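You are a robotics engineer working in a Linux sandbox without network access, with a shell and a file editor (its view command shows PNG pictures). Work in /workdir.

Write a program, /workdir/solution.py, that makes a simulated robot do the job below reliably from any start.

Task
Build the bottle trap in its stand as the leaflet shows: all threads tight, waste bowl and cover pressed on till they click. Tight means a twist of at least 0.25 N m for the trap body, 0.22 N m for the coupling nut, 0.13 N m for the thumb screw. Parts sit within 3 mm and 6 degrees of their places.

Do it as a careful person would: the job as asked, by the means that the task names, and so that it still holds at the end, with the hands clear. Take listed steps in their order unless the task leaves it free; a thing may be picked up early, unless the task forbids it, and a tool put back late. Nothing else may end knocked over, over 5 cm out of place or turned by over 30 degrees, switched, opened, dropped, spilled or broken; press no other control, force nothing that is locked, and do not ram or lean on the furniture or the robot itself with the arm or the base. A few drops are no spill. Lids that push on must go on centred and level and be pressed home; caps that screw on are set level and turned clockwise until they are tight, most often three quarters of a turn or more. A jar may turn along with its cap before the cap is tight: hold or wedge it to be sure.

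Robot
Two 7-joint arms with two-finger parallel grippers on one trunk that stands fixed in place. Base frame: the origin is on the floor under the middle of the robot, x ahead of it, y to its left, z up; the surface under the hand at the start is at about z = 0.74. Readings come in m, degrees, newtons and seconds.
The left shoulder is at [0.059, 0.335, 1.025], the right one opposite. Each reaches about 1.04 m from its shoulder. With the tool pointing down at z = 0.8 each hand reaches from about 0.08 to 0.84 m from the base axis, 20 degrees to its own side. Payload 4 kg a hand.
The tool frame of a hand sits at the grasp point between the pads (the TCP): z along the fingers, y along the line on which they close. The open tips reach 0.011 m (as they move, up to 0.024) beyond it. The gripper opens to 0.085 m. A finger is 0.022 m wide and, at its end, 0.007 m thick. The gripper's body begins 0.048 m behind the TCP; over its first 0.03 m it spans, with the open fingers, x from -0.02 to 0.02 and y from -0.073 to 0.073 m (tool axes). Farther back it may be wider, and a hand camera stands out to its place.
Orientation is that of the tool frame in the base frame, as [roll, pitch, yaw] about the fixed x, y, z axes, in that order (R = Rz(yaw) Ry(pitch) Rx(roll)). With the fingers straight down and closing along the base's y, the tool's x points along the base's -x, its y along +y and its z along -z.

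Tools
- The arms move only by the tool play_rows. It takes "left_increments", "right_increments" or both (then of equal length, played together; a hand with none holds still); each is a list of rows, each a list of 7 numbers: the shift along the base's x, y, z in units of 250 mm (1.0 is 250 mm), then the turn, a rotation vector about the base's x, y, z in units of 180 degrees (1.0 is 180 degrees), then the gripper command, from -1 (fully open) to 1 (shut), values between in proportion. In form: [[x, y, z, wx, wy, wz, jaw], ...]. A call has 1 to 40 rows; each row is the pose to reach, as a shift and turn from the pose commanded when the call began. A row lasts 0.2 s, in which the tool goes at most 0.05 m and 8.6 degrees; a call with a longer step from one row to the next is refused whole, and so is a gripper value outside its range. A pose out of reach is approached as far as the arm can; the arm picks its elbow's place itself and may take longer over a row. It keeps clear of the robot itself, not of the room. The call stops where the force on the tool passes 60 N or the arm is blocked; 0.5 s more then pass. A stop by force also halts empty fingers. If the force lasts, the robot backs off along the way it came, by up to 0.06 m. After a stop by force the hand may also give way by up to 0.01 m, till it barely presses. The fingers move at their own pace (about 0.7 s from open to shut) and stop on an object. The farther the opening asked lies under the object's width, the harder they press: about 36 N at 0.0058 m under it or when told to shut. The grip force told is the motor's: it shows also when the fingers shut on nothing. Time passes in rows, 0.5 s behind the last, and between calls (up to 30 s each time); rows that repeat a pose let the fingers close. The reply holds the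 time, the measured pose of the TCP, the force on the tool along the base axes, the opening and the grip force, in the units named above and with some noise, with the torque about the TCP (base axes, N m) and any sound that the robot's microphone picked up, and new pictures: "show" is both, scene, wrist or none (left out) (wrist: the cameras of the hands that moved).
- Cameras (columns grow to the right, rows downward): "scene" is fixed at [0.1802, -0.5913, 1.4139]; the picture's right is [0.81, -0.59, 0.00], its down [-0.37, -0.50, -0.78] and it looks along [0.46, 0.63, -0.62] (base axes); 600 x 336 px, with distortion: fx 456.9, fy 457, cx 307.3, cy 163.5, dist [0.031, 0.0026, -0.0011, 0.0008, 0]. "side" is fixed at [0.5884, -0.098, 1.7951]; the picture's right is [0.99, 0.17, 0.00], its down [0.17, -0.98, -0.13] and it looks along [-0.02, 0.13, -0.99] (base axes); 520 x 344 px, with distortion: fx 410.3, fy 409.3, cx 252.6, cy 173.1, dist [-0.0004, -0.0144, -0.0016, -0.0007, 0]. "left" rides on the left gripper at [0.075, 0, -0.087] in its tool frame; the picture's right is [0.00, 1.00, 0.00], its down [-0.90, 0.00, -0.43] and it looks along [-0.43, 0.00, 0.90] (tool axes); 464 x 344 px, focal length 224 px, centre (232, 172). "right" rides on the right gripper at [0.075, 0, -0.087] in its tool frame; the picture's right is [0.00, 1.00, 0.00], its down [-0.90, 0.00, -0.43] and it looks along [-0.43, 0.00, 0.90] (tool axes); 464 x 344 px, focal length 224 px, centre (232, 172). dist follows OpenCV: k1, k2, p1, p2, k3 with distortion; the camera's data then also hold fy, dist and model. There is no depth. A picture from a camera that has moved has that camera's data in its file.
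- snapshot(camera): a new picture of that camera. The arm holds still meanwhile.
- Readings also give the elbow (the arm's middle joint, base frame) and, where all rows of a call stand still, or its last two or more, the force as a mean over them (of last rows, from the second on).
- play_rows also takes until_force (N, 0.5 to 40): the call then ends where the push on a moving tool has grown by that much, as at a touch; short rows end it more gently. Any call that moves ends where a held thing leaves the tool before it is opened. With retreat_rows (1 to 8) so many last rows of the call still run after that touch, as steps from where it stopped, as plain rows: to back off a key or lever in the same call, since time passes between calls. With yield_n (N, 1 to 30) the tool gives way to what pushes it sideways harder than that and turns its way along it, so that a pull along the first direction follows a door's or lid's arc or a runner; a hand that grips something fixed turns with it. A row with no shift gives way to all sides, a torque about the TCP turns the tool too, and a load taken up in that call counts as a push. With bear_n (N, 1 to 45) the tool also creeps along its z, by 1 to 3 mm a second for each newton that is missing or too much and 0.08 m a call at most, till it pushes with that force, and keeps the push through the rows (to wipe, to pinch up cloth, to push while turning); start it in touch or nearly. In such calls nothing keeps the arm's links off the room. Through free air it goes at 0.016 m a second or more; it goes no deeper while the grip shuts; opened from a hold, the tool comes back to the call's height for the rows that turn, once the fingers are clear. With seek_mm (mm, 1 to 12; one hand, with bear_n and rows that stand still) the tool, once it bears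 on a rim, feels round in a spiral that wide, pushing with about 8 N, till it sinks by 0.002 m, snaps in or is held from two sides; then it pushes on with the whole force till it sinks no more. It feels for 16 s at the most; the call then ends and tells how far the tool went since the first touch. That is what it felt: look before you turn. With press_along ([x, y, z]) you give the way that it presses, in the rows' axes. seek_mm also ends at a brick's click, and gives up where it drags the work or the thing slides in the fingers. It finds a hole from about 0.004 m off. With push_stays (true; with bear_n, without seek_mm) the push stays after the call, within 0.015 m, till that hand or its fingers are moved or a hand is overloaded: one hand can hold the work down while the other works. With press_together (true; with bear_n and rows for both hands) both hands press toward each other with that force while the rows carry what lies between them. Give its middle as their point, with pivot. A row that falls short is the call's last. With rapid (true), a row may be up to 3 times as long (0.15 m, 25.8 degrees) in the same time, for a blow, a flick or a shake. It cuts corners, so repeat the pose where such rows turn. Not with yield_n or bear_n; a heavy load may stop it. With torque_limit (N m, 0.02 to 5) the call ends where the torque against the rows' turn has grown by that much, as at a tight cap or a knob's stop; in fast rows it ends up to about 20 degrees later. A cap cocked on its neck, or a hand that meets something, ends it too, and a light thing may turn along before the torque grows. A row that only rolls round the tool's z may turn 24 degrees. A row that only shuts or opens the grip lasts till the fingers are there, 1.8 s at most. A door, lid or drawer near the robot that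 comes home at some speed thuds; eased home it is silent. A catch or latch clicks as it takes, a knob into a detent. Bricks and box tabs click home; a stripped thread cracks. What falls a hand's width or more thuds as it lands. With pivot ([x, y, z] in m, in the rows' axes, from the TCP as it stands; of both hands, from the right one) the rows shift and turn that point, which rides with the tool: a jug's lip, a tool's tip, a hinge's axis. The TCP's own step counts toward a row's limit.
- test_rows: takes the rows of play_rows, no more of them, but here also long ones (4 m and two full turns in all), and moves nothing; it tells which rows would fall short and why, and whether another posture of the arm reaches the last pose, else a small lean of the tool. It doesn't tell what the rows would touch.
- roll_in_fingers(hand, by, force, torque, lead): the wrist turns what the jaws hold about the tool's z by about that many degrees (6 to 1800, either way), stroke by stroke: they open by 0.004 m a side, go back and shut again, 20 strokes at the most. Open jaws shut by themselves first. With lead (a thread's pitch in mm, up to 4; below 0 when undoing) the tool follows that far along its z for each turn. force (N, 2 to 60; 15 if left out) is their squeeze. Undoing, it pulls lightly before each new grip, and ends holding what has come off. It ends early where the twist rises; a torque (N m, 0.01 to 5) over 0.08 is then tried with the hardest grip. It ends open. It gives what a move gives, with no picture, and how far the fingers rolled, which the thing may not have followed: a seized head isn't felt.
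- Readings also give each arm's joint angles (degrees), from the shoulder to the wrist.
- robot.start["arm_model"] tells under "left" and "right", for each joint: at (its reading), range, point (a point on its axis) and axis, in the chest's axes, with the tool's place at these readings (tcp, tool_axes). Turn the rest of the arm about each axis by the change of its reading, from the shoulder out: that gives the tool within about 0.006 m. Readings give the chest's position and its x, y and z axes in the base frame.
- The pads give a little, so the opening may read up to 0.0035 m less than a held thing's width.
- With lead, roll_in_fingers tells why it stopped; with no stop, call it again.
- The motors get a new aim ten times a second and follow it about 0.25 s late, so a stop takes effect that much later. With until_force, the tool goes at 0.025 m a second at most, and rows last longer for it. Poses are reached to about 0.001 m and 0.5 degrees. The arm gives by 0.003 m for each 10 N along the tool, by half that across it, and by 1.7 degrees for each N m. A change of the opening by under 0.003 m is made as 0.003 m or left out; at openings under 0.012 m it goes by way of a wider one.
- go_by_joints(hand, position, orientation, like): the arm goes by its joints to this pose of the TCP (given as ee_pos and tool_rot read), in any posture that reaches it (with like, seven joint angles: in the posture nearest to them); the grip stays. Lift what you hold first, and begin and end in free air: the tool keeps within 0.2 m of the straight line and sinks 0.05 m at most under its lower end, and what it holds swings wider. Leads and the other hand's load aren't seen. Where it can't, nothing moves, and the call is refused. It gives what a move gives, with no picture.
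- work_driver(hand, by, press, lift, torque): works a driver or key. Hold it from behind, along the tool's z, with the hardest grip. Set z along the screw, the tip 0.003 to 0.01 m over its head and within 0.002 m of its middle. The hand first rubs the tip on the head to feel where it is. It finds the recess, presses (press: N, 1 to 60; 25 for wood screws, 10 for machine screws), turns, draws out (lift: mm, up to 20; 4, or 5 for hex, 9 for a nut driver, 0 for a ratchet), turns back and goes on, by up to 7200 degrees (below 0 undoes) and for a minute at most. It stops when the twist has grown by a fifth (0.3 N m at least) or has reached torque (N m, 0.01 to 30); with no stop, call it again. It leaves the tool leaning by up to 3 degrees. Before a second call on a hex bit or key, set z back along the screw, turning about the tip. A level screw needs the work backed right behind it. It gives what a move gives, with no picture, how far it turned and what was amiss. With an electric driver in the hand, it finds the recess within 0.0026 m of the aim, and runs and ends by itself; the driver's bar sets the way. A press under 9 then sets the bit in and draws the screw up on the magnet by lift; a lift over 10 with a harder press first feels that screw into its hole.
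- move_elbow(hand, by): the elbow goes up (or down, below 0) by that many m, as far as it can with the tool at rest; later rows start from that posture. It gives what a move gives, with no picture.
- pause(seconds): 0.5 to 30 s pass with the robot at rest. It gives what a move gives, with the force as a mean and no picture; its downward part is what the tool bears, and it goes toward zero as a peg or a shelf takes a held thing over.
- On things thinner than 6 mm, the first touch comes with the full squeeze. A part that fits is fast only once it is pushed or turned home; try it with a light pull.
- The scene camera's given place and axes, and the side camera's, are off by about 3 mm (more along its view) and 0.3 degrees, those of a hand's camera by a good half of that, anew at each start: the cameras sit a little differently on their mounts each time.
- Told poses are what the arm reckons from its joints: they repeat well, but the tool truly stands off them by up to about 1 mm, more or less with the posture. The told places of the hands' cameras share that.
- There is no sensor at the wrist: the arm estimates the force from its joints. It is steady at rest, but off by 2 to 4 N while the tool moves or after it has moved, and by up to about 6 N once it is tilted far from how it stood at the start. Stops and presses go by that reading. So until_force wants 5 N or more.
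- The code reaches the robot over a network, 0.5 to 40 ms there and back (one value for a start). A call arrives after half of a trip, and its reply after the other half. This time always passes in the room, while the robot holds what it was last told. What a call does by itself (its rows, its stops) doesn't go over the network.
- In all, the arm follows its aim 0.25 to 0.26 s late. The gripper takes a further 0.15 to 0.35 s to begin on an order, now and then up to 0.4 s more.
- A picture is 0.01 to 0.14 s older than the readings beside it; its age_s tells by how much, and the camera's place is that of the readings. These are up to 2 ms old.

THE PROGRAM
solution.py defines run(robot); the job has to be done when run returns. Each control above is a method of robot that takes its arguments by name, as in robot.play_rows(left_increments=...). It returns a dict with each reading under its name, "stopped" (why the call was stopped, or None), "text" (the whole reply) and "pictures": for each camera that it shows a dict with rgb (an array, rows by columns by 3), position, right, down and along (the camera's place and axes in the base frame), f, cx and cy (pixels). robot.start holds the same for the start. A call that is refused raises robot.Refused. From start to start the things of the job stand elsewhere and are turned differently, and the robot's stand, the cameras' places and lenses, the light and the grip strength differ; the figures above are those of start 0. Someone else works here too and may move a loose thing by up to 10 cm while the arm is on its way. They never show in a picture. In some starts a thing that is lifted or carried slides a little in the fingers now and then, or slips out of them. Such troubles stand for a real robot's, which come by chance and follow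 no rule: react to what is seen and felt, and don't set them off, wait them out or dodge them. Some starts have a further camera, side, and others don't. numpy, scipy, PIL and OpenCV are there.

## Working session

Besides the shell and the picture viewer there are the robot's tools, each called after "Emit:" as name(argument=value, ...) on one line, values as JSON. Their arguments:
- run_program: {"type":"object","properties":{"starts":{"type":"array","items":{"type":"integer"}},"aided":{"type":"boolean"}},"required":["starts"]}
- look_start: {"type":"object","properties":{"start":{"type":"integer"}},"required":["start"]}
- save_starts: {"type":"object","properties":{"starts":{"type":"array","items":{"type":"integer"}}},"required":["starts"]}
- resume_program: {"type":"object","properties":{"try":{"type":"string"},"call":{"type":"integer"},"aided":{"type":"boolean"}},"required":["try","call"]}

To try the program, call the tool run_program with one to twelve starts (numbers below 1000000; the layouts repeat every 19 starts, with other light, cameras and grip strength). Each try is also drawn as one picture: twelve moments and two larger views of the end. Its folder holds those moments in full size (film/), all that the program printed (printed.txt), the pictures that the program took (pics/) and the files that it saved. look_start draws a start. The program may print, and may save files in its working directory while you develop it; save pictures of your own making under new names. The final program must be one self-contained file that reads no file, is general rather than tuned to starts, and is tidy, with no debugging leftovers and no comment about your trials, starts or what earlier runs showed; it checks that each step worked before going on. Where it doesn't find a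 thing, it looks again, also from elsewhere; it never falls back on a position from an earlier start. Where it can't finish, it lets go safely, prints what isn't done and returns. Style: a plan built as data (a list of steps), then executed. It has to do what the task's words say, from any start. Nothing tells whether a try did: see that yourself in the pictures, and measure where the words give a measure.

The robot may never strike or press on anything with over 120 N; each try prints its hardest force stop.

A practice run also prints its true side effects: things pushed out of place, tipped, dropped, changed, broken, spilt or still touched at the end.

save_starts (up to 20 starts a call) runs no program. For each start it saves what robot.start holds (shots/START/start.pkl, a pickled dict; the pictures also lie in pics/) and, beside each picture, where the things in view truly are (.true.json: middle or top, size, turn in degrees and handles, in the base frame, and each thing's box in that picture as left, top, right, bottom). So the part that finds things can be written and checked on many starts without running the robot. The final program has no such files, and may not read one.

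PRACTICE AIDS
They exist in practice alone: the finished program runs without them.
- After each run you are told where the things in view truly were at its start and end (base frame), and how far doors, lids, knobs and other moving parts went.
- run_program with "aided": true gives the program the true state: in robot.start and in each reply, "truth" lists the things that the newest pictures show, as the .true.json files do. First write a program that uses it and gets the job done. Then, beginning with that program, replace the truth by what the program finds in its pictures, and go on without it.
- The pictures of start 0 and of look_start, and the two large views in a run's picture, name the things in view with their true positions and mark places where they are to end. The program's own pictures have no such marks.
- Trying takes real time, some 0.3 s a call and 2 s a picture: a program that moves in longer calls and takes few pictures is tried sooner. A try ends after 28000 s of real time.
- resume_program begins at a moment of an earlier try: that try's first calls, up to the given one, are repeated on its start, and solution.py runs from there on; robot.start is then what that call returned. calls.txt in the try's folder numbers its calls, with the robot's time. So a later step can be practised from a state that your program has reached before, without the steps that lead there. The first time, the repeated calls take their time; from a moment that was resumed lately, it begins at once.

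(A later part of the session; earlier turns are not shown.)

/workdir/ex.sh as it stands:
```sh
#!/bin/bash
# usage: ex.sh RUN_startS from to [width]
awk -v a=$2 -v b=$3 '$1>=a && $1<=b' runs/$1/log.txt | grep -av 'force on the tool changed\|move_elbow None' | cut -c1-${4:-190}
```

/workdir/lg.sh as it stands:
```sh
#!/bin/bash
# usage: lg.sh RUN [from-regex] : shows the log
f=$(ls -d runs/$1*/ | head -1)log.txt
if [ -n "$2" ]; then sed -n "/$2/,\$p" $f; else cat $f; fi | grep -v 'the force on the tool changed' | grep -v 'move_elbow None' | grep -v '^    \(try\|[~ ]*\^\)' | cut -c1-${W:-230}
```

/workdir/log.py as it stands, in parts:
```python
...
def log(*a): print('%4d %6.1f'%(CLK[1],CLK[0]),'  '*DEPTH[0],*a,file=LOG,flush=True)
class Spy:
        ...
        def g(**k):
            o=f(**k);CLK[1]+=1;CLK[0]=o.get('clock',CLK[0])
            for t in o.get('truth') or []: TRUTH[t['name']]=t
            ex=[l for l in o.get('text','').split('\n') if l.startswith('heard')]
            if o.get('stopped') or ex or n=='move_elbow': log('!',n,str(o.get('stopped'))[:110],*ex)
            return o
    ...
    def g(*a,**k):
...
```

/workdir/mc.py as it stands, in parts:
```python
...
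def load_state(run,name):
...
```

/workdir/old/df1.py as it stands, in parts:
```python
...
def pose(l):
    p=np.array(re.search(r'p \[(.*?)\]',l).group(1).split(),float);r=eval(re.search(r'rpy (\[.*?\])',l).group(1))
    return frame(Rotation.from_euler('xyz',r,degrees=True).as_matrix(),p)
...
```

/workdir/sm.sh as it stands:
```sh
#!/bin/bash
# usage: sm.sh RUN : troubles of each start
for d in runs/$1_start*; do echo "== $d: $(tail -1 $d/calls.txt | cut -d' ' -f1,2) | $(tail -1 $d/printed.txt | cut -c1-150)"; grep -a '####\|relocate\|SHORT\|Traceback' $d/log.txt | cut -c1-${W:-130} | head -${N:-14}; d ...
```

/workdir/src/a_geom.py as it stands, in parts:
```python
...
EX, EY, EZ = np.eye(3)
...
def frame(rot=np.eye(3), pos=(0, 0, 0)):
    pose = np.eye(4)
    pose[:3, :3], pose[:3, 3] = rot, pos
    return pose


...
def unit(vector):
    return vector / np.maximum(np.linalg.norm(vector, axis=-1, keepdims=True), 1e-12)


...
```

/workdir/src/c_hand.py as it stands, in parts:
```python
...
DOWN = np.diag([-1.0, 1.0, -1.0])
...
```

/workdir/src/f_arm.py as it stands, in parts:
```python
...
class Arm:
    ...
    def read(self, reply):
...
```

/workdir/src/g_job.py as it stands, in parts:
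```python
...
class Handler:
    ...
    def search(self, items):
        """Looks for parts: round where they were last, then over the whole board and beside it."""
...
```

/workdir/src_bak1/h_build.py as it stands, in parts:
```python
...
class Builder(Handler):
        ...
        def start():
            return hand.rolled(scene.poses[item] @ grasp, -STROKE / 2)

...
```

Emit:
run_program(starts=[1,7,12,13,14,15], aided=true)

```text
start 1: the program ran to its end; ended at 1685 s after 1260 calls; force stops 0; side effects: none; picture: runs/059_start1/film.png
truly, at the start (base frame, m): trap cup middle [0.459, -0.011, 0.785], turned -23.0 degrees; hair sieve middle [0.491, 0.117, 0.78], turned 179.0 degrees; cup seal middle [0.641, 0.131, 0.765], turned -90.0 degrees; dip pipe middle [0.547, 0.255, 0.819], turned 146.0 degrees; pipe washer middle [0.461, 0.221, 0.766], turned -90.0 degrees; slip ring middle [0.461, 0.306, 0.765], turned -90.0 degrees; waste gasket middle [0.551, -0.129, 0.765], turned -90.0 degrees; fibre washer middle [0.641, -0.129, 0.765], turned -90.0 degrees; waste strainer middle [0.487, -0.256, 0.765], turned -54.0 degrees; trap body middle [0.641, 0.241, 0.794], turned 90.0 degrees; coupling nut middle [0.641, 0.339, 0.77], turned 60.0 degrees; waste bowl middle [0.461, -0.129, 0.78], turned -90.0 degrees; thumb screw middle [0.662, -0.206, 0.765], turned 86.0 degrees; waste cover middle [0.632, -0.294, 0.765], turned -53.0 degrees; trap stand middle [0.586, 0.001, 0.773], turned -90.0 degrees; trap parts board middle [0.546, 0.001, 0.759], turned -90.0 degrees
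truly, at the end (base frame, m): trap cup middle [0.587, 0.001, 0.805], turned -91.0 degrees; hair sieve middle [0.587, 0.0, 0.819], turned 179.0 degrees; cup seal middle [0.587, 0.001, 0.818], turned -91.0 degrees; dip pipe middle [0.587, 0.001, 0.888], turned 131.0 degrees; pipe washer middle [0.587, 0.001, 0.903], turned -118.0 degrees; slip ring middle [0.587, 0.001, 0.909], turned -64.0 degrees; waste gasket middle [0.587, 0.001, 0.976], turned -167.0 degrees; fibre washer middle [0.587, 0.001, 0.981], turned -144.0 degrees; waste strainer middle [0.587, 0.0, 0.976], turned -45.0 degrees; trap body middle [0.588, -0.019, 0.859], turned -86.0 degrees; coupling nut middle [0.587, 0.001, 0.901], turned 19.0 degrees; waste bowl middle [0.587, 0.001, 0.958], turned -89.0 degrees; thumb screw middle [0.587, 0.001, 0.979], turned 78.0 degrees; waste cover middle [0.587, 0.001, 0.999], turned -26.0 degrees; brown mailer left front ear middle [0.42, -0.561, 0.741], turned to -0.0 degrees (shut 90.0, open 0.0); brown mailer left inner wall middle [0.509, -0.483, 0.741], turned to 0.0 degrees (shut 90.0, open 0.0)
truly, parts that move: brown mailer left inner wall turns from 90 (shut) to 0 (open) degrees: 0 at the start, 0 to 0 on the way, 0 at the end; brown mailer left front ear turns from 90 (shut) to 0 (open) degrees: -0 at the start, -0 to -0 on the way, -0 at the end
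The bottle trap is built.

start 7: the program ran to its end; ended at 852 s after 661 calls; force stops 0; side effects: none; picture: runs/059_start7/film.png
truly, at the start (base frame, m): trap cup middle [0.461, 0.131, 0.785], turned -90.0 degrees; hair sieve middle [0.46, 0.032, 0.78], turned -22.0 degrees; cup seal middle [0.641, 0.131, 0.765], turned -90.0 degrees; dip pipe middle [0.551, 0.221, 0.819], turned -90.0 degrees; pipe washer middle [0.461, 0.221, 0.766], turned -90.0 degrees; slip ring middle [0.461, 0.306, 0.765], turned -90.0 degrees; waste gasket middle [0.551, -0.129, 0.765], turned -90.0 degrees; fibre washer middle [0.641, -0.129, 0.765], turned -90.0 degrees; waste strainer middle [0.478, -0.285, 0.765], turned -161.0 degrees; trap body middle [0.641, 0.241, 0.794], turned 90.0 degrees; coupling nut middle [0.544, 0.335, 0.77], turned 14.0 degrees; waste bowl middle [0.461, -0.129, 0.78], turned -90.0 degrees; thumb screw middle [0.492, -0.203, 0.765], turned -143.0 degrees; waste cover middle [0.59, -0.21, 0.765], turned 71.0 degrees; trap stand middle [0.586, 0.001, 0.773], turned -90.0 degrees; trap parts board middle [0.546, 0.001, 0.759], turned -90.0 degrees
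truly, at the end (base frame, m): trap cup middle [0.586, 0.002, 0.805], turned -90.0 degrees; hair sieve middle [0.586, 0.002, 0.819], turned -21.0 degrees; cup seal middle [0.586, 0.001, 0.818], turned -91.0 degrees; dip pipe middle [0.587, 0.002, 0.888], turned -68.0 degrees; pipe washer middle [0.587, 0.002, 0.943], turned -36.0 degrees; slip ring middle [0.461, 0.306, 0.765], turned -90.0 degrees; waste gasket middle [0.551, -0.129, 0.765], turned -90.0 degrees; fibre washer middle [0.641, -0.129, 0.765], turned -90.0 degrees; waste strainer middle [0.478, -0.285, 0.765], turned -161.0 degrees; trap body middle [0.589, -0.018, 0.859], turned -83.0 degrees; coupling nut middle [0.544, 0.335, 0.77], turned 14.0 degrees; waste bowl middle [0.461, -0.129, 0.78], turned -90.0 degrees; thumb screw middle [0.491, -0.201, 0.765], turned 126.0 degrees; waste cover middle [0.59, -0.21, 0.765], turned 71.0 degrees; brown mailer left front ear middle [0.42, -0.561, 0.741], turned to -0.0 degrees (shut 90.0, open 0.0); brown mailer left inner wall middle [0.509, -0.483, 0.741], turned to 0.0 degrees (shut 90.0, open 0.0)
truly, parts that move: brown mailer left inner wall turns from 90 (shut) to 0 (open) degrees: 0 at the start, 0 to 0 on the way, 0 at the end; brown mailer left front ear turns from 90 (shut) to 0 (open) degrees: -0 at the start, -0 to -0 on the way, -0 at the end
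Stopped: the left hand did not arrive (stopped in row 1 (left hand): the held thing left the tool; the commanded pose is now the measured one). Not done: place the pipe washer, place the slip ring, place the coupling nut, screw the coupling nut, place the waste bowl, press the waste bowl, place the waste gasket, place the fibre washer, place the waste strainer, place the thumb screw, wring the thumb screw, place the waste cover, press the waste cover

start 12: the program ran to its end; ended at 180 s after 73 calls; force stops 0; side effects: none; picture: runs/059_start12/film.png
truly, at the start (base frame, m): trap cup middle [0.462, 0.019, 0.785], turned -7.0 degrees; hair sieve middle [0.544, 0.178, 0.78], turned 141.0 degrees; cup seal middle [0.641, 0.131, 0.765], turned -90.0 degrees; dip pipe middle [0.546, 0.275, 0.819], turned 95.0 degrees; pipe washer middle [0.461, 0.221, 0.766], turned -90.0 degrees; slip ring middle [0.461, 0.306, 0.765], turned -90.0 degrees; waste gasket middle [0.551, -0.129, 0.765], turned -90.0 degrees; fibre washer middle [0.641, -0.129, 0.765], turned -90.0 degrees; waste strainer middle [0.459, -0.14, 0.765], turned -69.0 degrees; trap body middle [0.641, 0.241, 0.794], turned 90.0 degrees; coupling nut middle [0.577, 0.351, 0.77], turned 151.0 degrees; waste bowl middle [0.555, -0.309, 0.78], turned -48.0 degrees; thumb screw middle [0.461, -0.277, 0.765], turned -174.0 degrees; waste cover middle [0.676, -0.279, 0.765], turned -78.0 degrees; trap stand middle [0.586, 0.001, 0.773], turned -90.0 degrees; trap parts board middle [0.546, 0.001, 0.759], turned -90.0 degrees
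truly, at the end (base frame, m): trap cup middle [0.462, 0.019, 0.785], turned -7.0 degrees; hair sieve middle [0.544, 0.178, 0.78], turned 141.0 degrees; cup seal middle [0.641, 0.131, 0.765], turned -90.0 degrees; dip pipe middle [0.546, 0.275, 0.819], turned 95.0 degrees; pipe washer middle [0.461, 0.221, 0.766], turned -90.0 degrees; slip ring middle [0.461, 0.306, 0.765], turned -90.0 degrees; waste gasket middle [0.551, -0.129, 0.765], turned -90.0 degrees; fibre washer middle [0.641, -0.129, 0.765], turned -90.0 degrees; waste strainer middle [0.459, -0.14, 0.765], turned -69.0 degrees; trap body middle [0.641, 0.241, 0.794], turned 90.0 degrees; coupling nut middle [0.577, 0.351, 0.77], turned 151.0 degrees; waste bowl middle [0.555, -0.309, 0.78], turned -48.0 degrees; thumb screw middle [0.46, -0.274, 0.765], turned 97.0 degrees; waste cover middle [0.676, -0.279, 0.765], turned -78.0 degrees; brown mailer left front ear middle [0.419, -0.561, 0.741], turned to -0.0 degrees (shut 90.0, open 0.0); brown mailer left inner wall middle [0.508, -0.483, 0.741], turned to 0.0 degrees (shut 90.0, open 0.0)
truly, parts that move: brown mailer left inner wall turns from 90 (shut) to 0 (open) degrees: 0 at the start, 0 to 0 on the way, 0 at the end; brown mailer left front ear turns from 90 (shut) to 0 (open) degrees: -0 at the start, -0 to -0 on the way, -0 at the end
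Stopped: the left hand did not arrive (it fell short). Not done: place the trap cup, place the hair sieve, place the cup seal, place the trap body, screw the trap body, place the dip pipe, place the pipe washer, place the slip ring, place the coupling nut, screw the coupling nut, place the waste bowl, press the waste bowl, place the waste gasket, place the fibre washer, place the waste strainer, place the thumb screw, wring the thumb screw, place the waste cover, press the waste cover

start 13: the program ran to its end; ended at 1387 s after 1011 calls; force stops 0; side effects: none; picture: runs/059_start13/film.png
truly, at the start (base frame, m): trap cup middle [0.535, 0.136, 0.785], turned -71.0 degrees; hair sieve middle [0.479, -0.103, 0.78], turned 95.0 degrees; cup seal middle [0.641, 0.131, 0.765], turned -90.0 degrees; dip pipe middle [0.539, 0.261, 0.819], turned -54.0 degrees; pipe washer middle [0.461, 0.221, 0.766], turned -90.0 degrees; slip ring middle [0.461, 0.306, 0.765], turned -90.0 degrees; waste gasket middle [0.551, -0.129, 0.765], turned -90.0 degrees; fibre washer middle [0.641, -0.129, 0.765], turned -90.0 degrees; waste strainer middle [0.461, -0.219, 0.765], turned -90.0 degrees; trap body middle [0.648, 0.245, 0.781], turned -43.0 degrees; coupling nut middle [0.459, 0.01, 0.77], turned -56.0 degrees; waste bowl middle [0.488, -0.313, 0.78], turned 171.0 degrees; thumb screw middle [0.632, -0.282, 0.765], turned -109.0 degrees; waste cover middle [0.641, -0.219, 0.765], turned -90.0 degrees; trap stand middle [0.586, 0.001, 0.773], turned -90.0 degrees; trap parts board middle [0.546, 0.001, 0.759], turned -90.0 degrees
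truly, at the end (base frame, m): trap cup middle [0.587, 0.001, 0.805], turned -152.0 degrees; hair sieve middle [0.586, 0.001, 0.819], turned 92.0 degrees; cup seal middle [0.586, 0.001, 0.818], turned -96.0 degrees; dip pipe middle [0.587, 0.002, 0.888], turned -83.0 degrees; pipe washer middle [0.587, 0.001, 0.903], turned -106.0 degrees; waste gasket middle [0.567, -0.129, 0.763], turned -109.0 degrees; fibre washer middle [0.641, -0.129, 0.765], turned -90.0 degrees; waste strainer middle [0.461, -0.219, 0.765], turned -90.0 degrees; trap body middle [0.587, -0.019, 0.859], turned -90.0 degrees; coupling nut middle [0.587, 0.001, 0.901], turned -52.0 degrees; waste bowl middle [0.587, 0.002, 0.958], turned -161.0 degrees; thumb screw middle [0.63, -0.282, 0.765], turned 173.0 degrees; waste cover middle [0.641, -0.219, 0.765], turned -90.0 degrees; brown mailer left front ear middle [0.419, -0.561, 0.741], turned to -0.0 degrees (shut 90.0, open 0.0); brown mailer left inner wall middle [0.508, -0.483, 0.741], turned to 0.0 degrees (shut 90.0, open 0.0); brown mailer left wall top middle [0.508, -0.517, 0.741], turned to 0.0 degrees (shut 90.0, open 0.0)
truly, parts that move: brown mailer left inner wall turns from 90 (shut) to 0 (open) degrees: 0 at the start, 0 to 0 on the way, 0 at the end; brown mailer left front ear turns from 90 (shut) to 0 (open) degrees: -0 at the start, -0 to -0 on the way, -0 at the end; brown mailer left wall top turns from 90 (shut) to 0 (open) degrees: 0 at the start, 0 to 0 on the way, 0 at the end
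Stopped: the fingers missed the waste gasket. Not done: place the waste gasket, place the fibre washer, place the waste strainer, place the thumb screw, wring the thumb screw, place the waste cover, press the waste cover

start 14: the program ran to its end; ended at 1359 s after 987 calls; force stops 0; side effects: none; picture: runs/059_start14/film.png
truly, at the start (base frame, m): trap cup middle [0.454, 0.097, 0.785], turned -19.0 degrees; hair sieve middle [0.551, 0.131, 0.78], turned -90.0 degrees; cup seal middle [0.641, 0.131, 0.765], turned -90.0 degrees; dip pipe middle [0.619, 0.227, 0.819], turned 167.0 degrees; pipe washer middle [0.461, 0.221, 0.766], turned -90.0 degrees; slip ring middle [0.461, 0.306, 0.765], turned -90.0 degrees; waste gasket middle [0.551, -0.129, 0.765], turned -90.0 degrees; fibre washer middle [0.641, -0.129, 0.765], turned -90.0 degrees; waste strainer middle [0.675, -0.225, 0.765], turned -99.0 degrees; trap body middle [0.682, 0.349, 0.777], turned 21.0 degrees; coupling nut middle [0.557, 0.347, 0.77], turned 91.0 degrees; waste bowl middle [0.461, -0.129, 0.78], turned -90.0 degrees; thumb screw middle [0.491, -0.285, 0.765], turned -33.0 degrees; waste cover middle [0.559, -0.315, 0.765], turned 27.0 degrees; trap stand middle [0.586, 0.001, 0.773], turned -90.0 degrees; trap parts board middle [0.546, 0.001, 0.759], turned -90.0 degrees
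truly, at the end (base frame, m): trap cup middle [0.586, 0.0, 0.805], turned -93.0 degrees; hair sieve middle [0.586, 0.0, 0.819], turned -108.0 degrees; cup seal middle [0.586, 0.0, 0.818], turned -96.0 degrees; dip pipe middle [0.587, 0.0, 0.888], turned 133.0 degrees; pipe washer middle [0.586, 0.001, 0.903], turned -115.0 degrees; slip ring middle [0.587, 0.0, 0.909], turned 20.0 degrees; waste gasket middle [0.548, -0.148, 0.765], turned -92.0 degrees; fibre washer middle [0.641, -0.129, 0.765], turned -90.0 degrees; waste strainer middle [0.675, -0.225, 0.765], turned -99.0 degrees; trap body middle [0.587, -0.02, 0.859], turned -88.0 degrees; coupling nut middle [0.586, 0.0, 0.901], turned 51.0 degrees; waste bowl middle [0.587, 0.0, 0.958], turned -92.0 degrees; thumb screw middle [0.494, -0.287, 0.765], turned -35.0 degrees; waste cover middle [0.559, -0.315, 0.765], turned 27.0 degrees; brown mailer left front ear middle [0.419, -0.561, 0.741], turned to -0.0 degrees (shut 90.0, open 0.0); brown mailer left inner wall middle [0.508, -0.483, 0.741], turned to 0.0 degrees (shut 90.0, open 0.0)
truly, parts that move: brown mailer left inner wall turns from 90 (shut) to 0 (open) degrees: 0 at the start, 0 to 0 on the way, 0 at the end; brown mailer left front ear turns from 90 (shut) to 0 (open) degrees: -0 at the start, -0 to -0 on the way, -0 at the end
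Stopped: the fingers missed the waste gasket. Not done: place the waste gasket, place the fibre washer, place the waste strainer, place the thumb screw, wring the thumb screw, place the waste cover, press the waste cover

start 15: the program ran to its end; ended at 1778 s after 1313 calls; force stops 0; side effects: none; picture: runs/059_start15/film.png
truly, at the start (base frame, m): trap cup middle [0.461, 0.081, 0.785], turned -90.0 degrees; hair sieve middle [0.545, 0.116, 0.78], turned -60.0 degrees; cup seal middle [0.641, 0.081, 0.765], turned -90.0 degrees; dip pipe middle [0.454, -0.037, 0.819], turned 178.0 degrees; pipe washer middle [0.461, 0.171, 0.766], turned -90.0 degrees; slip ring middle [0.461, 0.256, 0.765], turned -90.0 degrees; waste gasket middle [0.551, -0.179, 0.765], turned -90.0 degrees; fibre washer middle [0.641, -0.179, 0.765], turned -90.0 degrees; waste strainer middle [0.49, -0.359, 0.765], turned -153.0 degrees; trap body middle [0.644, 0.208, 0.781], turned 67.0 degrees; coupling nut middle [0.551, 0.256, 0.77], turned -90.0 degrees; waste bowl middle [0.458, -0.138, 0.78], turned -27.0 degrees; thumb screw middle [0.517, -0.292, 0.765], turned 56.0 degrees; waste cover middle [0.624, -0.317, 0.765], turned -123.0 degrees; trap stand middle [0.586, -0.049, 0.773], turned -90.0 degrees; trap parts board middle [0.546, -0.049, 0.759], turned -90.0 degrees
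truly, at the end (base frame, m): trap cup middle [0.588, -0.049, 0.805], turned -151.0 degrees; hair sieve middle [0.587, -0.048, 0.819], turned -74.0 degrees; cup seal middle [0.587, -0.048, 0.818], turned -107.0 degrees; dip pipe middle [0.588, -0.049, 0.888], turned 168.0 degrees; pipe washer middle [0.588, -0.049, 0.903], turned -106.0 degrees; slip ring middle [0.588, -0.049, 0.909], turned -46.0 degrees; waste gasket middle [0.588, -0.049, 0.976], turned -100.0 degrees; fibre washer middle [0.588, -0.049, 0.981], turned -10.0 degrees; waste strainer middle [0.587, -0.049, 0.976], turned -151.0 degrees; trap body middle [0.589, -0.069, 0.859], turned -87.0 degrees; coupling nut middle [0.588, -0.049, 0.901], turned -118.0 degrees; waste bowl middle [0.588, -0.049, 0.958], turned -26.0 degrees; thumb screw middle [0.588, -0.049, 0.979], turned 57.0 degrees; waste cover middle [0.588, -0.049, 0.999], turned -93.0 degrees; cup divider middle [0.593, 0.584, 0.806], turned -90.0 degrees; brown mailer left inner wall middle [0.508, -0.533, 0.741], turned to 0.0 degrees (shut 90.0, open 0.0)
truly, parts that move: brown mailer left inner wall turns from 90 (shut) to 0 (open) degrees: 0 at the start, 0 to 0 on the way, 0 at the end; brown mailer left front ear turns from 90 (shut) to 0 (open) degrees: -0 at the start, -0 to -0 on the way, -0 at the end
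The bottle trap is built.
```

```bash
cd /workdir; cat mc1.txt | cut -c1-150; ./sm.sh 059; grep -a 'SHORT' runs/059_start12/log.txt | head -3 | cut -c1-600; W=170 ./lg.sh 059_start12 'feel_board: left' | head -24
```

```text
Traceback (most recent call last):
  File "/workdir/mc.py", line 52, in <module>
    ok,ev=simulate(b,st);out.append((ok,len(ev)))
          ~~~~~~~~^^^^^^
  File "/workdir/mc.py", line 41, in simulate
    try: b.fetch(st);return True,ev
         ~~~~~~~^^^^
  File "/workdir/src/h_build.py", line 175, in fetch
    self.make_way(step)
    ~~~~~~~~~~~~~^^^^^^
  File "/workdir/src/h_build.py", line 154, in make_way
    elif (to_be_raised and self.relocate(part, to_tower, upright=True)
                           ~~~~~~~~~~~~~^^^^^^^^^^^^^^^^^^^^^^^^^^^^^^
  File "/workdir/src/g_job.py", line 350, in relocate
    if not self.choose(item, pose, [pose], anyhow=True):
           ~~~~~~~~~~~^^^^^^^^^^^^^^^^^^^^^^^^^^^^^^^^^
  File "/workdir/src/g_job.py", line 236, in choose
    for grasp in self.grasps(item, pose, anyhow) for hand in self.hands]
                 ~~~~~~~~~~~^^^^^^^^^^^^^^^^^^^^
  File "/workdir/src/g_job.py", line 212, in grasps
    holds += [(item.span(height, height + 0.022) * MM, height, 20 * abs(height + 0.011 - item.height / 2))
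               ~~~~~~~~~^^^^^^^^^^^^^^^^^^^^^^^^
  File "/workdir/src/b_parts.py", line 41, in span
    return round(2 * np.hypot(*points[(points[:, 2] >= low) & (points[:, 2] <= high), :2].T).max() / MM, 1)
                     ~~~~~~~~~~~~~~~~~~~~~~~~~~~~~~~~~~~~~~~~~~~~~~~~~~~~~~~~~~~~~~~~~~~~~~~~~~~^^
ValueError: zero-size array to reduction operation maximum which has no identity
== runs/059_start1: 1260 1684.8 | The bottle trap is built.
 473  621.0    SHORT l [ 575.7  139.4 1006.4] F[-0.6 -0.6  0.6] T[ 0.1  -0.13 -0.07] w 37.2 g 1 near 9 14 [ 572.9  131.3 1006.2] g
 473  621.0  recover #### Trouble('the left hand did not arrive (stopped in row 10 (left hand): the held thing left the tool; the 
 709  914.4      SHORT r [ 543.5 -155.3  811.7] F[ 0.9 -0.1  4. ] T[-0.22  0.08 -0.12] w 0.0 g 28 near 2 4 [ 543.3 -154.9  812.8] 
 709  914.4  recover #### Trouble('the right hand did not arrive (stopped in row 3 (right hand): the held thing left the tool; the
 742  963.8  recover #### Trouble('the fingers missed the waste gasket')
 813 1049.4  recover #### Misplaced('the waste gasket does not sit right')
== runs/059_start12: 73 179.8 | Stopped: the left hand did not arrive (it fell short). Not done: place the trap cup, place the hair sieve, place the cup seal, place the trap body, sc
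  52  134.1      SHORT l [477.5  37.7 921.7] F[0.  0.4 0.4] T[-0.18 -0.07 -0.09] w 62.0 g 0 near 11 14 [476.2  35.8 921.8] gap [2.
  52  134.1  recover #### Trouble('the left hand did not arrive (it fell short)')
  57  146.7      SHORT l [456.4  35.7 929.2] F[-0.3 -0.2 -0.2] T[-0.07 -0.35 -0.31] w 62.0 g 0 near 11 12 [461.   18.1 921.8] gap 
  57  146.7  recover #### Trouble('the left hand did not arrive (it fell short)')
  64  160.8      SHORT l [458.5  35.6 928.1] F[ 0.4  0.5 -1. ] T[-0.25 -0.11 -0.22] w 62.0 g 0 near 16 17 [461.   18.1 921.8] gap 
  64  160.8  recover #### Trouble('the left hand did not arrive (it fell short)')
  69  172.2      SHORT l [457.6  37.2 929.2] F[-0.8 -0.2  1.2] T[-0.17 -0.26 -0.14] w 62.0 g 0 near 10 12 [453.4  54.1 936.6] gap 
== runs/059_start13: 1011 1386.7 | Stopped: the fingers missed the waste gasket. Not done: place the waste gasket, place the fibre washer, place the waste strainer, place the thumb scre
 180  266.6  recover #### Misplaced('the cup seal does not sit right')
 210  314.4    relocate ('trap body', {'upright': True})
 210  314.4    relocate ('trap body', {})
 253  387.5    relocate ('trap body', {'upright': True})
 558  817.9    SHORT l [494.3 189.9 995.8] F[ 1.   1.1 -0.1] T[-0.13  0.2   0.13] w 1.4 g 2 near 6 13 [490.8 202.4 995.2] gap [13.
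 558  817.9  recover #### Trouble('the left hand did not arrive (stopped in row 8 (left hand): the held thing left the tool; the c
 601  874.2    SHORT l [532.5  91.1 994.6] F[-0.2  0.6  1.2] T[-0.06  0.15 -0.12] w 18.4 g 2 near 6 10 [530.5 101.9 994.7] gap [11
 601  874.2  recover #### Trouble('the left hand did not arrive (stopped in row 8 (left hand): the held thing left the tool; the c
 888 1220.8  recover #### Trouble('the fingers missed the waste gasket')
 930 1274.3  recover #### Trouble('the fingers missed the waste gasket')
 968 1327.9      SHORT r [ 538.2 -149.3  814.1] F[-0.3  0.2  1.2] T[-0.07 -0.04 -0.02] w 0.0 g 36 near 2 4 [ 538.5 -149.5  812.6] 
 968 1327.9  recover #### Trouble('the right hand did not arrive (stopped in row 4 (right hand): the held thing left the tool; the
== runs/059_start14: 987 1359.0 | Stopped: the fingers missed the waste gasket. Not done: place the waste gasket, place the fibre washer, place the waste strainer, place the thumb scre
 177  259.5  recover #### Misplaced('the cup seal does not sit right')
 210  312.4    relocate ('trap body', {'upright': True})
 210  312.4    relocate ('trap body', {})
 235  362.1  recover #### Trouble('the fingers missed the trap body')
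 254  390.9    relocate ('trap body', {'upright': True})
 553  787.5    SHORT l [510.8 124.3 994.4] F[-1.6  0.4 -0.4] T[ 0.07 -0.44 -0.12] w 6.7 g 2 near 8 13 [508.2 133.  994.9] gap [9.0
 553  787.5  recover #### Trouble('the left hand did not arrive (stopped in row 10 (left hand): the held thing left the tool; the 
 872 1194.0  recover #### Trouble('the fingers missed the waste gasket')
 901 1238.3  recover #### Trouble('the fingers missed the waste gasket')
 938 1292.2      SHORT r [ 524.8 -154.8  809.4] F[ 0.  -0.4  0.3] T[ 0.21 -0.14 -0.06] w 0.0 g 24 near 2 4 [ 524.7 -155.5  812.7] 
 938 1292.2  recover #### Trouble('the right hand did not arrive (stopped in row 3 (right hand): the held thing left the tool; the
== runs/059_start15: 1313 1778.3 | The bottle trap is built.
 155  240.2  recover #### Misplaced('the cup seal does not sit right')
 187  290.9    relocate ('trap body', {'upright': True})
 211  333.7  recover #### Trouble('the fingers missed the trap body')
 232  367.0    relocate ('trap body', {'upright': True})
 851 1157.5  recover #### Trouble('moved: waste cover')
 945 1261.4    relocate ('thumb screw', {})
== runs/059_start7: 661 851.6 | Stopped: the left hand did not arrive (stopped in row 1 (left hand): the held thing left the tool; the commanded pose is now the measured one). Not do
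 175  253.8  recover #### Misplaced('the cup seal does not sit right')
 449  594.7  recover #### Trouble('the dip pipe does not go in')
 516  670.6    SHORT l [501.2 105.1 999.2] F[-2.2 -1.3  0.1] T[ 0.17 -0.29  0.1 ] w 0.0 g 29 near 7 11 [505.7  90.3 999.8] gap [15
 516  670.6  recover #### Trouble('the left hand did not arrive (stopped in row 8 (left hand): the held thing left the tool; the c
 556  719.5      SHORT l [466.4 147.2 796.5] F[-2.1 -1.2  0. ] T[ 0.24 -0.15  0.05] w 0.0 g 29 near 1 4 [466.7 147.6 799.6] gap [3
 556  719.5  recover #### Trouble('the left hand did not arrive (stopped in row 2 (left hand): the held thing left the tool; the c
 598  772.7      SHORT l [468.4 139.1 804. ] F[-1.5 -1.4 -0.9] T[ 0.13 -0.11  0.07] w 0.0 g 29 near 2 4 [468.7 138.9 807.1] gap [3
 598  772.7  recover #### Trouble('the left hand did not arrive (stopped in row 3 (left hand): the held thing left the tool; the c
 656  843.6      SHORT l [572.9  -7.4 976.8] F[-1.7 -2.2  1. ] T[ 0.42 -0.22  0.1 ] w 0.0 g 29 near 0 1 [572.8  -7.2 976.8] gap [0
  52  134.1      SHORT l [477.5  37.7 921.7] F[0.  0.4 0.4] T[-0.18 -0.07 -0.09] w 62.0 g 0 near 11 14 [476.2  35.8 921.8] gap [2.3  0.37] posture [ 0.54 61.93 -0.69] last [461.   18.1 921.8] [  0.54  61.78 -15.63] q [175.4 -59.2  96.5  86.3  59.   86.2 -44.7] elbow [0.42 0.35 1.25] z [ 0. -0. -1.] []
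  57  146.7      SHORT l [456.4  35.7 929.2] F[-0.3 -0.2 -0.2] T[-0.07 -0.35 -0.31] w 62.0 g 0 near 11 12 [461.   18.1 921.8] gap [19.62  2.06] posture [ 0.54 61.78 14.37] last [461.   18.1 921.8] [ 0.54 61.78 14.37] q [175.3 -59.   93.9  88.7  58.8  87.4 -32.1] elbow [0.42 0.35 1.25] z [-0. -0. -1.] []
  64  160.8      SHORT l [458.5  35.6 928.1] F[ 0.4  0.5 -1. ] T[-0.25 -0.11 -0.22] w 62.0 g 0 near 16 17 [461.   18.1 921.8] gap [18.74  2.97] posture [ 0.54 61.78 44.37] last [461.   18.1 921.8] [ 0.54 61.78 44.37] q [175.3 -61.2  91.2  88.3  60.9  89.7  -4.1] elbow [0.43 0.35 1.23] z [-0. -0. -1.] []
  51  130.6    feel_board: left 0.37
  51  130.6  survey: 
      waste strainer 0.80 [ 458.3 -141.9  756.4] yaw -0.0 tilt 0.1 TRUE [ 459. -140.] yaw -69.0 tilt 0 z [0.756, 0.775]
      fibre washer   0.80 [ 640.9 -129.9  763.8] yaw 0.0 tilt 0.0 TRUE [ 641. -129.] yaw -90.0 tilt 0 z [0.763, 0.767]
      hair sieve     0.78 [542.9 177.6 756.4] yaw 0.9 tilt 0.0 TRUE [544. 178.] yaw 141.0 tilt 0 z [0.756, 0.805]
      waste cover    0.77 [ 676.9 -280.9  756.3] yaw -0.0 tilt 0.0 TRUE [ 676. -279.] yaw -78.0 tilt 0 z [0.756, 0.775]
      trap body      0.76 [639.8 220.5 755.7] yaw 90.4 tilt 0.2 TRUE [641. 221.] yaw 90.0 tilt 0 z [0.756, 0.832]
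      waste bowl     0.74 [ 555.1 -311.2  756.5] yaw -0.2 tilt 0.1 TRUE [ 555. -309.] yaw -48.0 tilt 0 z [0.756, 0.804]
      trap cup       0.74 [461.   18.1 755.5] yaw 22.8 tilt 0.0 TRUE [462.  19.] yaw -7.0 tilt 0 z [0.756, 0.814]
      waste gasket   0.73 [ 550.4 -130.2  763.9] yaw -0.0 tilt 0.0 TRUE [ 551. -129.] yaw -90.0 tilt 0 z [0.763, 0.768]
      dip pipe       0.68 [545.  274.6 756.3] yaw 0.0 tilt 0.0 TRUE [546. 275.] yaw 95.0 tilt 0 z [0.756, 0.883]
      slip ring      0.65 [459.8 306.2 763.4] yaw -0.0 tilt 0.0 TRUE [461. 306.] yaw -90.0 tilt 0 z [0.763, 0.768]
      thumb screw    0.63 [ 437.9 -282.3  764.7] yaw -82.9 tilt 90.0 TRUE [ 460. -274.] yaw 97.0 tilt 90 z [0.754, 0.776]
      pipe washer    0.61 [459.5 220.7 763.5] yaw -0.0 tilt 0.0 TRUE [461. 221.] yaw -90.0 tilt 0 z [0.763, 0.77]
      coupling nut   0.59 [575.7 350.1 756.2] yaw 2.6 tilt 0.2 TRUE [577. 351.] yaw 151.0 tilt 0 z [0.756, 0.785]
      cup seal       0.55 [640.  130.6 763.1] yaw -0.0 tilt 0.1 TRUE [641. 131.] yaw -90.0 tilt 0 z [0.763, 0.768]
 stand [585.1   0.2 755.7] yaw 0.1 tilt 0.0TRUE [586.   1.] yaw -90.0 tilt 0 z [0.756, 0.79]
  51  130.6  place ==== trap cup
  51  130.6    pick trap cup left pitch 0 w 52 cost 3.4 posture [  0.51  46.85 -15.63] -> [ 0.63 64.57 12.86]
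  52  134.1      SHORT l [477.5  37.7 921.7] F[0.  0.4 0.4] T[-0.18 -0.07 -0.09] w 62.0 g 0 near 11 14 [476.2  35.8 921.8] gap [2.3  0.37] posture [ 0.54 61.93 -0.69] las
  52  134.1  recover #### Trouble('the left hand did not arrive (it fell short)')
  56  142.1  place ==== trap cup
  56  142.1    pick trap cup left pitch 0 w 52 cost 3.4 posture [ 0.51 46.85 14.37] -> [  0.63  64.57 -17.14]
  57  146.7      SHORT l [456.4  35.7 929.2] F[-0.3 -0.2 -0.2] T[-0.07 -0.35 -0.31] w 62.0 g 0 near 11 12 [461.   18.1 921.8] gap [19.62  2.06] posture [ 0.54 61.78 14.37
```

```bash
cd /workdir; ./ex.sh 059_start13 870 1011 200 | grep -av 'place ====\|search \['; echo; ./ex.sh 059_start14 855 875 200;  echo; ./ex.sh 059_start1 690 745 200
```

```text
 872 1207.8      confirm: 0.83/0.82 [ 550.3 -129.4  764. ] yaw -0.0 tilt 0.0 TRUE [ 551. -129.] yaw -90.0 tilt 0 z [0.763, 0.768]
 888 1220.8        ! play_rows stopped in row 1 (right hand): the held thing left the tool; the commanded pose is now the measured one
 888 1220.8  recover #### Trouble('the fingers missed the waste gasket')
 907 1249.8    search: [('waste gasket', '[ 547.1 -129.   763.6] yaw -0.0 tilt 0.0', 'TRUE [ 548. -128.] yaw -87.0 tilt 0 z [0.763, 0.768]')]
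 907 1249.8    pick waste gasket right pitch 0 w 8 cost 3.7 posture [ 0.54 46.79 -9.91] -> [ 0.67 86.77 46.01]
 911 1258.6      confirm: 0.64/0.82 [ 546.7 -128.9  763.6] yaw -0.0 tilt 0.0 TRUE [ 548. -128.] yaw -87.0 tilt 0 z [0.763, 0.768]
 914 1261.6      confirm: 0.84/0.82 [ 546.5 -129.2  763.6] yaw 0.0 tilt 0.0 TRUE [ 548. -128.] yaw -87.0 tilt 0 z [0.763, 0.768]
 930 1274.3  recover #### Trouble('the fingers missed the waste gasket')
 950 1307.5    search: [('waste gasket', '[ 557.1 -131.8  763.7] yaw 0.0 tilt 0.0', 'TRUE [ 558. -131.] yaw -104.0 tilt 0 z [0.763, 0.768]')]
 950 1307.5    pick waste gasket right pitch 0 w 8 cost 3.7 posture [ 0.52 44.24 66.06] -> [ 0.67 86.77 46.01]
 953 1314.9      confirm: 0.62/0.82 [ 557.2 -131.4  763.7] yaw 0.0 tilt 0.0 TRUE [ 558. -131.] yaw -104.0 tilt 0 z [0.763, 0.768]
 956 1317.8      confirm: 0.81/0.82 [ 557.  -130.9  763.7] yaw -0.0 tilt 0.0 TRUE [ 558. -131.] yaw -104.0 tilt 0 z [0.763, 0.768]
 967 1326.9      grip: r [ 538.3 -149.5  790.4] F[-0.4  0.5  1.8] T[-0.21 -0.05  0.12] w 6.5 g 44
 968 1327.9      ! play_rows stopped in row 4 (right hand): the held thing left the tool; the commanded pose is now the measured one
 968 1327.9      SHORT r [ 538.2 -149.3  814.1] F[-0.3  0.2  1.2] T[-0.07 -0.04 -0.02] w 0.0 g 36 near 2 4 [ 538.5 -149.5  812.6] gap [1.6  0.23] posture [ 0.52 47.23 66.13] last [ 538.5 -149.5  820.1
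 968 1327.9  recover #### Trouble('the right hand did not arrive (stopped in row 4 (right hand): the held thing left the tool; the commanded pose is now the measured one)')
 986 1356.7    search: [('waste gasket', '[ 565.9 -129.7  761.7] yaw -0.6 tilt 8.1', 'TRUE [ 567. -129.] yaw -109.0 tilt 8 z [0.755, 0.77]')]
 986 1356.7    pick waste gasket right pitch 0 w 8 cost 5.0 posture [   0.57   58.73 -101.01] -> [  0.67  87.07 -40.5 ]
 989 1363.1      confirm: 0.60/0.82 [ 566.  -129.5  761.7] yaw -0.7 tilt 8.1 TRUE [ 567. -129.] yaw -109.0 tilt 8 z [0.755, 0.77]
 992 1366.8      confirm: 0.83/0.82 [ 566.  -130.4  761.6] yaw -0.9 tilt 8.1 TRUE [ 567. -129.] yaw -109.0 tilt 8 z [0.755, 0.77]
1011 1386.7  settle [0.5 0.4 0.5 0.6 0.6 0.3 0.9 0.9 0.2 1.1 0.9 0.8 0.3 0.2 0.6 0.7 0.2 0.7 0.8 0.2 0.5 0.2 0.6 0.6 0.7 0.4 0.7 0.4 0.7 0.6 0.4 0.2 0.7 0.5 0.9 0.5 0.3 0.6 0.3 0.5 0.6 0.7 0.1 0.3 0.5

 857 1180.6      confirm: 0.78/0.79 [ 549.6 -129.1  764. ] yaw 0.0 tilt 0.0 TRUE [ 551. -129.] yaw -90.0 tilt 0 z [0.763, 0.768]
 872 1194.0  recover #### Trouble('the fingers missed the waste gasket')

 692  898.3  place ==== waste gasket
 692  898.3    pick waste gasket right pitch 0 w 8 cost 3.6 posture [ 0.52 44.53 35.46] -> [ 0.67 86.55 45.75]
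 695  902.4      confirm: 0.61/0.78 [ 550.1 -129.9  764. ] yaw -0.0 tilt 0.0 TRUE [ 551. -129.] yaw -90.0 tilt 0 z [0.763, 0.768]
 698  905.3      confirm: 0.81/0.78 [ 550.1 -129.6  764. ] yaw -0.0 tilt 0.0 TRUE [ 551. -129.] yaw -90.0 tilt 0 z [0.763, 0.768]
 708  913.4      grip: r [ 543.5 -154.6  790.4] F[0.9 0.4 3.8] T[-0.25  0.06 -0.04] w 7.1 g 35
 709  914.4      ! play_rows stopped in row 3 (right hand): the held thing left the tool; the commanded pose is now the measured one
 709  914.4      SHORT r [ 543.5 -155.3  811.7] F[ 0.9 -0.1  4. ] T[-0.22  0.08 -0.12] w 0.0 g 28 near 2 4 [ 543.3 -154.9  812.8] gap [1.23 0.09] posture [ 0.53 47.45 35.47] last [ 543.3 -154.9  820.3
 709  914.4  recover #### Trouble('the right hand did not arrive (stopped in row 3 (right hand): the held thing left the tool; the commanded pose is now the measured one)')
 713  921.0  place ==== waste gasket
 713  921.0    search ['waste gasket']
 727  942.5    search: [('waste gasket', '[ 568.8 -126.4  762.8] yaw -0.1 tilt 7.9', 'TRUE [ 570. -125.] yaw -140.0 tilt 8 z [0.754, 0.771]')]
 727  942.5    pick waste gasket right pitch 0 w 8 cost 5.7 posture [ 0.58 59.58 80.59] -> [ 0.67 86.55 45.75]
 733  955.6      confirm: 0.64/0.78 [ 568.9 -126.2  762.8] yaw -0.1 tilt 7.9 TRUE [ 570. -125.] yaw -140.0 tilt 8 z [0.754, 0.771]
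 736  958.6      confirm: 0.80/0.78 [ 569.3 -126.1  762.7] yaw -0.7 tilt 7.9 TRUE [ 570. -125.] yaw -140.0 tilt 8 z [0.754, 0.771]
 742  963.8  recover #### Trouble('the fingers missed the waste gasket')
```

```bash
cd /workdir; cat > q3.py <<'EOF'
from lib import *
import re,glob
for name in ('cup seal','pipe washer','waste gasket'):
    print(name)
    for d in sorted(glob.glob('runs/05[3-9]_*')):
        L=open(d+'/log.txt',errors='ignore').read().split('\n');out=[]
        board=[float(re.search(r'\[\s*[\d.]+\s+[-\d.]+\s+([\d.]+)',l).group(1)) for l in L if l.startswith(' stand')]
        for i,l in enumerate(L):
            if ' pick '+name in l:
                c=[x for x in L[i+1:i+4] if 'confirm:' in x]
                if len(c)<2: continue
                z=float(re.search(r'\[\s*[\d.]+\s+[-\d.]+\s+([\d.]+)',c[1]).group(1));tz=re.search(r'tilt (\d+) z \[([\d.]+)',c[1])
                nxt=L[i+3:i+9];g=[x for x in nxt if 'grip:' in x];k=[int(x.split()[0]) for x in nxt if 'left the tool' in x or 'missed' in x]
                res='MISS' if not g else 'SLIP' if k and k[0]-int(g[0].split()[0])<2 else 'ok'
                out.append('%.1f(%s,t%s)%s%s'%(z-board[0]+756,tz.group(2)[2:],tz.group(1),re.search(r' w ([\d.]+)',g[0]).group(0) if g else '',' '+res))
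        if out: print('  ',d[5:],' | '.join(out))
EOF
python q3.py
```

```text
cup seal
   055_start3 763.2(763,t0) w 5.2 ok
   055_start4 763.5(763,t0) w 5.2 ok
   055_start5 763.0(763,t0) w 5.2 ok
   055_start6 763.0(763,t0) w 5.3 ok
   055_start9 763.3(763,t0) w 5.3 ok
   056_start1 763.2(763,t0) w 5.3 ok
   056_start3 763.3(763,t0) w 5.2 ok
   056_start9 763.3(763,t0) w 5.3 ok
   058_start0 763.3(763,t0) w 5.2 ok
   058_start10 763.1(763,t0) w 5.3 ok
   058_start11 763.1(763,t0) w 5.2 ok
   058_start2 762.9(763,t0) w 5.3 ok
   058_start7 763.3(763,t0) w 5.2 ok
   058_start8 763.6(763,t0) w 5.1 ok | 756.5(756,t0) w 5.1 ok
   059_start1 763.3(763,t0) w 5.3 ok
   059_start13 763.3(763,t0) w 5.1 ok
   059_start14 763.4(763,t0) w 5.3 ok
   059_start15 763.7(763,t0) w 5.3 ok
   059_start7 763.4(763,t0) w 5.2 ok
pipe washer
   055_start3 763.6(763,t0) MISS | 763.7(763,t0) w 7.6 ok
   055_start4 763.9(763,t0) w 7.6 ok
   055_start5 763.6(763,t0) w 7.8 ok
   055_start6 763.6(763,t0) w 7.7 ok
   055_start9 763.7(763,t0) w 7.6 ok
   056_start1 763.6(763,t0) w 7.6 ok
   056_start9 763.7(763,t0) w 7.6 ok
   058_start0 763.8(763,t0) w 7.6 ok
   058_start10 763.6(763,t0) w 7.7 ok
   058_start11 763.6(763,t0) w 7.6 ok
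   058_start2 763.4(763,t0) w 7.6 ok
   058_start7 763.6(763,t0) w 7.6 ok
   058_start8 763.6(763,t0) w 7.7 ok
   059_start1 763.9(763,t0) w 7.6 ok
   059_start13 763.8(763,t0) w 7.5 ok
   059_start14 763.7(763,t0) w 7.6 ok
   059_start15 763.8(763,t0) w 7.7 ok
   059_start7 763.8(763,t0) w 7.6 ok | 757.0(756,t0) w 6.8 SLIP | 757.1(756,t0) w 6.8 SLIP | 757.2(756,t0) w 7.6 ok
waste gasket
   055_start3 763.6(763,t0) w 7.1 ok
   055_start4 763.7(763,t0) w 7.2 ok
   055_start5 763.6(763,t0) w 7.0 ok
   055_start6 763.6(763,t0) w 7.1 ok
   055_start9 763.5(763,t0) w 7.1 ok
   056_start1 763.5(763,t0) w 7.1 ok
   056_start3 763.5(763,t0) w 7.1 ok
   056_start9 763.5(763,t0) w 7.1 ok
   058_start0 763.5(763,t0) w 7.2 ok
   058_start10 763.5(763,t0) w 7.3 ok
   058_start11 763.5(763,t0) w 7.2 ok
   058_start2 763.3(763,t0) w 7.2 ok
   058_start7 763.5(763,t0) w 7.2 ok
   058_start8 763.7(763,t0) w 7.2 ok
   059_start1 764.3(763,t0) w 7.1 SLIP | 763.0(754,t8) MISS | 763.3(754,t8) w 7.1 ok
   059_start13 764.2(763,t0) MISS | 763.8(763,t0) MISS | 763.9(763,t0) w 6.5 SLIP | 761.8(755,t8) MISS
   059_start14 764.2(763,t0) MISS | 764.1(763,t0) MISS | 764.0(763,t0) w 6.7 SLIP
   059_start15 764.4(763,t0) w 7.1 ok
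```

```bash
cd /workdir; sed -n 1,3p runs/059_start12/calls.txt | cut -c1-300; grep -a -h -o 'q \[[^]]*\]' runs/05[5-9]*/log.txt | tr -d 'q[]' | awk '{printf "%d/%d/%d  ", $1,$2,$3}'; echo; python - <<'EOF'
from mc import *
b,st=load_state('058_start0','trap cup')
h=b.hands[0];m=h.robot.start['arm_model']['left']
print(h.upper,h.fore,h.hand);print(np.array(m['range']).T,m['at']);print(np.round(m['axis'],2))
def pole(h,pose):
    axis=pose[:3,2];span=pose[:3,3]-h.hand*axis-h.shoulder;s=np.linalg.norm(span);al=unit(span)
    foot=(h.upper**2-h.fore**2+s**2)/(2*s);e=foot*al+np.sqrt(h.upper**2-foot**2)*unit(EZ-al[2]*al)
    return np.degrees(np.arctan2(e[:2]@unit(al[:2]),e[2]))
for p in [(0.37,0.45,1.1),(0.45,0.5,1.1),(0.42,0.55,1.05),(0.54,0.2,1.116),(0.46,0.28,1.116),(0.46,0.22,1.05),(0.46,0.22,0.966),(0.46,0.3,0.8),(0.5,0.2,1.05)]: print(p,pole(h,frame(DOWN,p)))
EOF
grep -a 'move_elbow' runs/059_start12/log.txt | head; ./ex.sh 059_start12 0 51 150 | head -20
```

```text
1 1.4 s play_rows
2 2.4 s pause
3 2.4 s snapshot
4/26/-2  16/46/11  25/40/25  11/35/-13  15/35/-3  18/43/0  24/51/-5  14/44/-24  31/37/-2  21/56/8  28/35/16  18/42/-2  175/-59/96  175/-59/93  175/-61/91  175/-58/94  18/22/0  21/33/-10  24/42/6  25/27/1  34/42/22  28/27/2  25/37/1  24/37/-1  31/46/-2  
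0.42080853128233986 0.31446462440153744 0.3095000161550883
[[-175. -126. -175.    2. -175. -117. -175.]
 [ 175.  126.  175.  145.  175.  117.  175.]] [-8.83, 25.11, -38.02, 78.31, 15.36, 81.7, 151.29]
[[ 0.    0.   -1.  ]
 [-0.15  0.99  0.  ]
 [ 0.42  0.07  0.91]
 [ 0.43  0.86 -0.26]
 [ 0.87 -0.48 -0.14]
 [ 0.48  0.88  0.  ]
 [ 0.    0.   -1.  ]]
(0.37, 0.45, 1.1) 2.555540766430385
(0.45, 0.5, 1.1) 15.190030059258136
(0.42, 0.55, 1.05) 15.62170062415876
(0.54, 0.2, 1.116) 26.196165673447506
(0.46, 0.28, 1.116) 12.377761140660628
(0.46, 0.22, 1.05) 15.249455247712604
(0.46, 0.22, 0.966) 19.251189285927854
(0.46, 0.3, 0.8) 33.70674299928521
(0.5, 0.2, 1.05) 21.15754039878116
  10   21.8    ! move_elbow None
  14   27.3    ! move_elbow None
  18   32.8    ! move_elbow None
  22   37.8    ! move_elbow None
  27   53.0    ! move_elbow None
  37   67.9    ! move_elbow None
  46  119.8      ! move_elbow None
  48  124.2      ! move_elbow None
  56  142.1    ! move_elbow None
  60  153.0    ! move_elbow None
  41  105.1      feel: True r [ 545.7 -187.6  779.2] F[-0.7 -0.1  0.6] T[-0.06 -0.08  0.14] w 29.6 g 0 goal [ 545.4 -187.4  765.9] 
  42  105.8    feel_board: right 0.67
  50  129.9      feel: True l [544.7 115.3 779.5] F[ 0.5 -1.1  1.1] T[-0.05  0.07 -0.32] w 30.4 g 1 goal [544.8 115.1 765.9] 
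  51  130.6    feel_board: left 0.37
  51  130.6  survey: 
  51  130.6  place ==== trap cup
  51  130.6    pick trap cup left pitch 0 w 52 cost 3.4 posture [  0.51  46.85 -15.63] -> [ 0.63 64.57 12.86]
```

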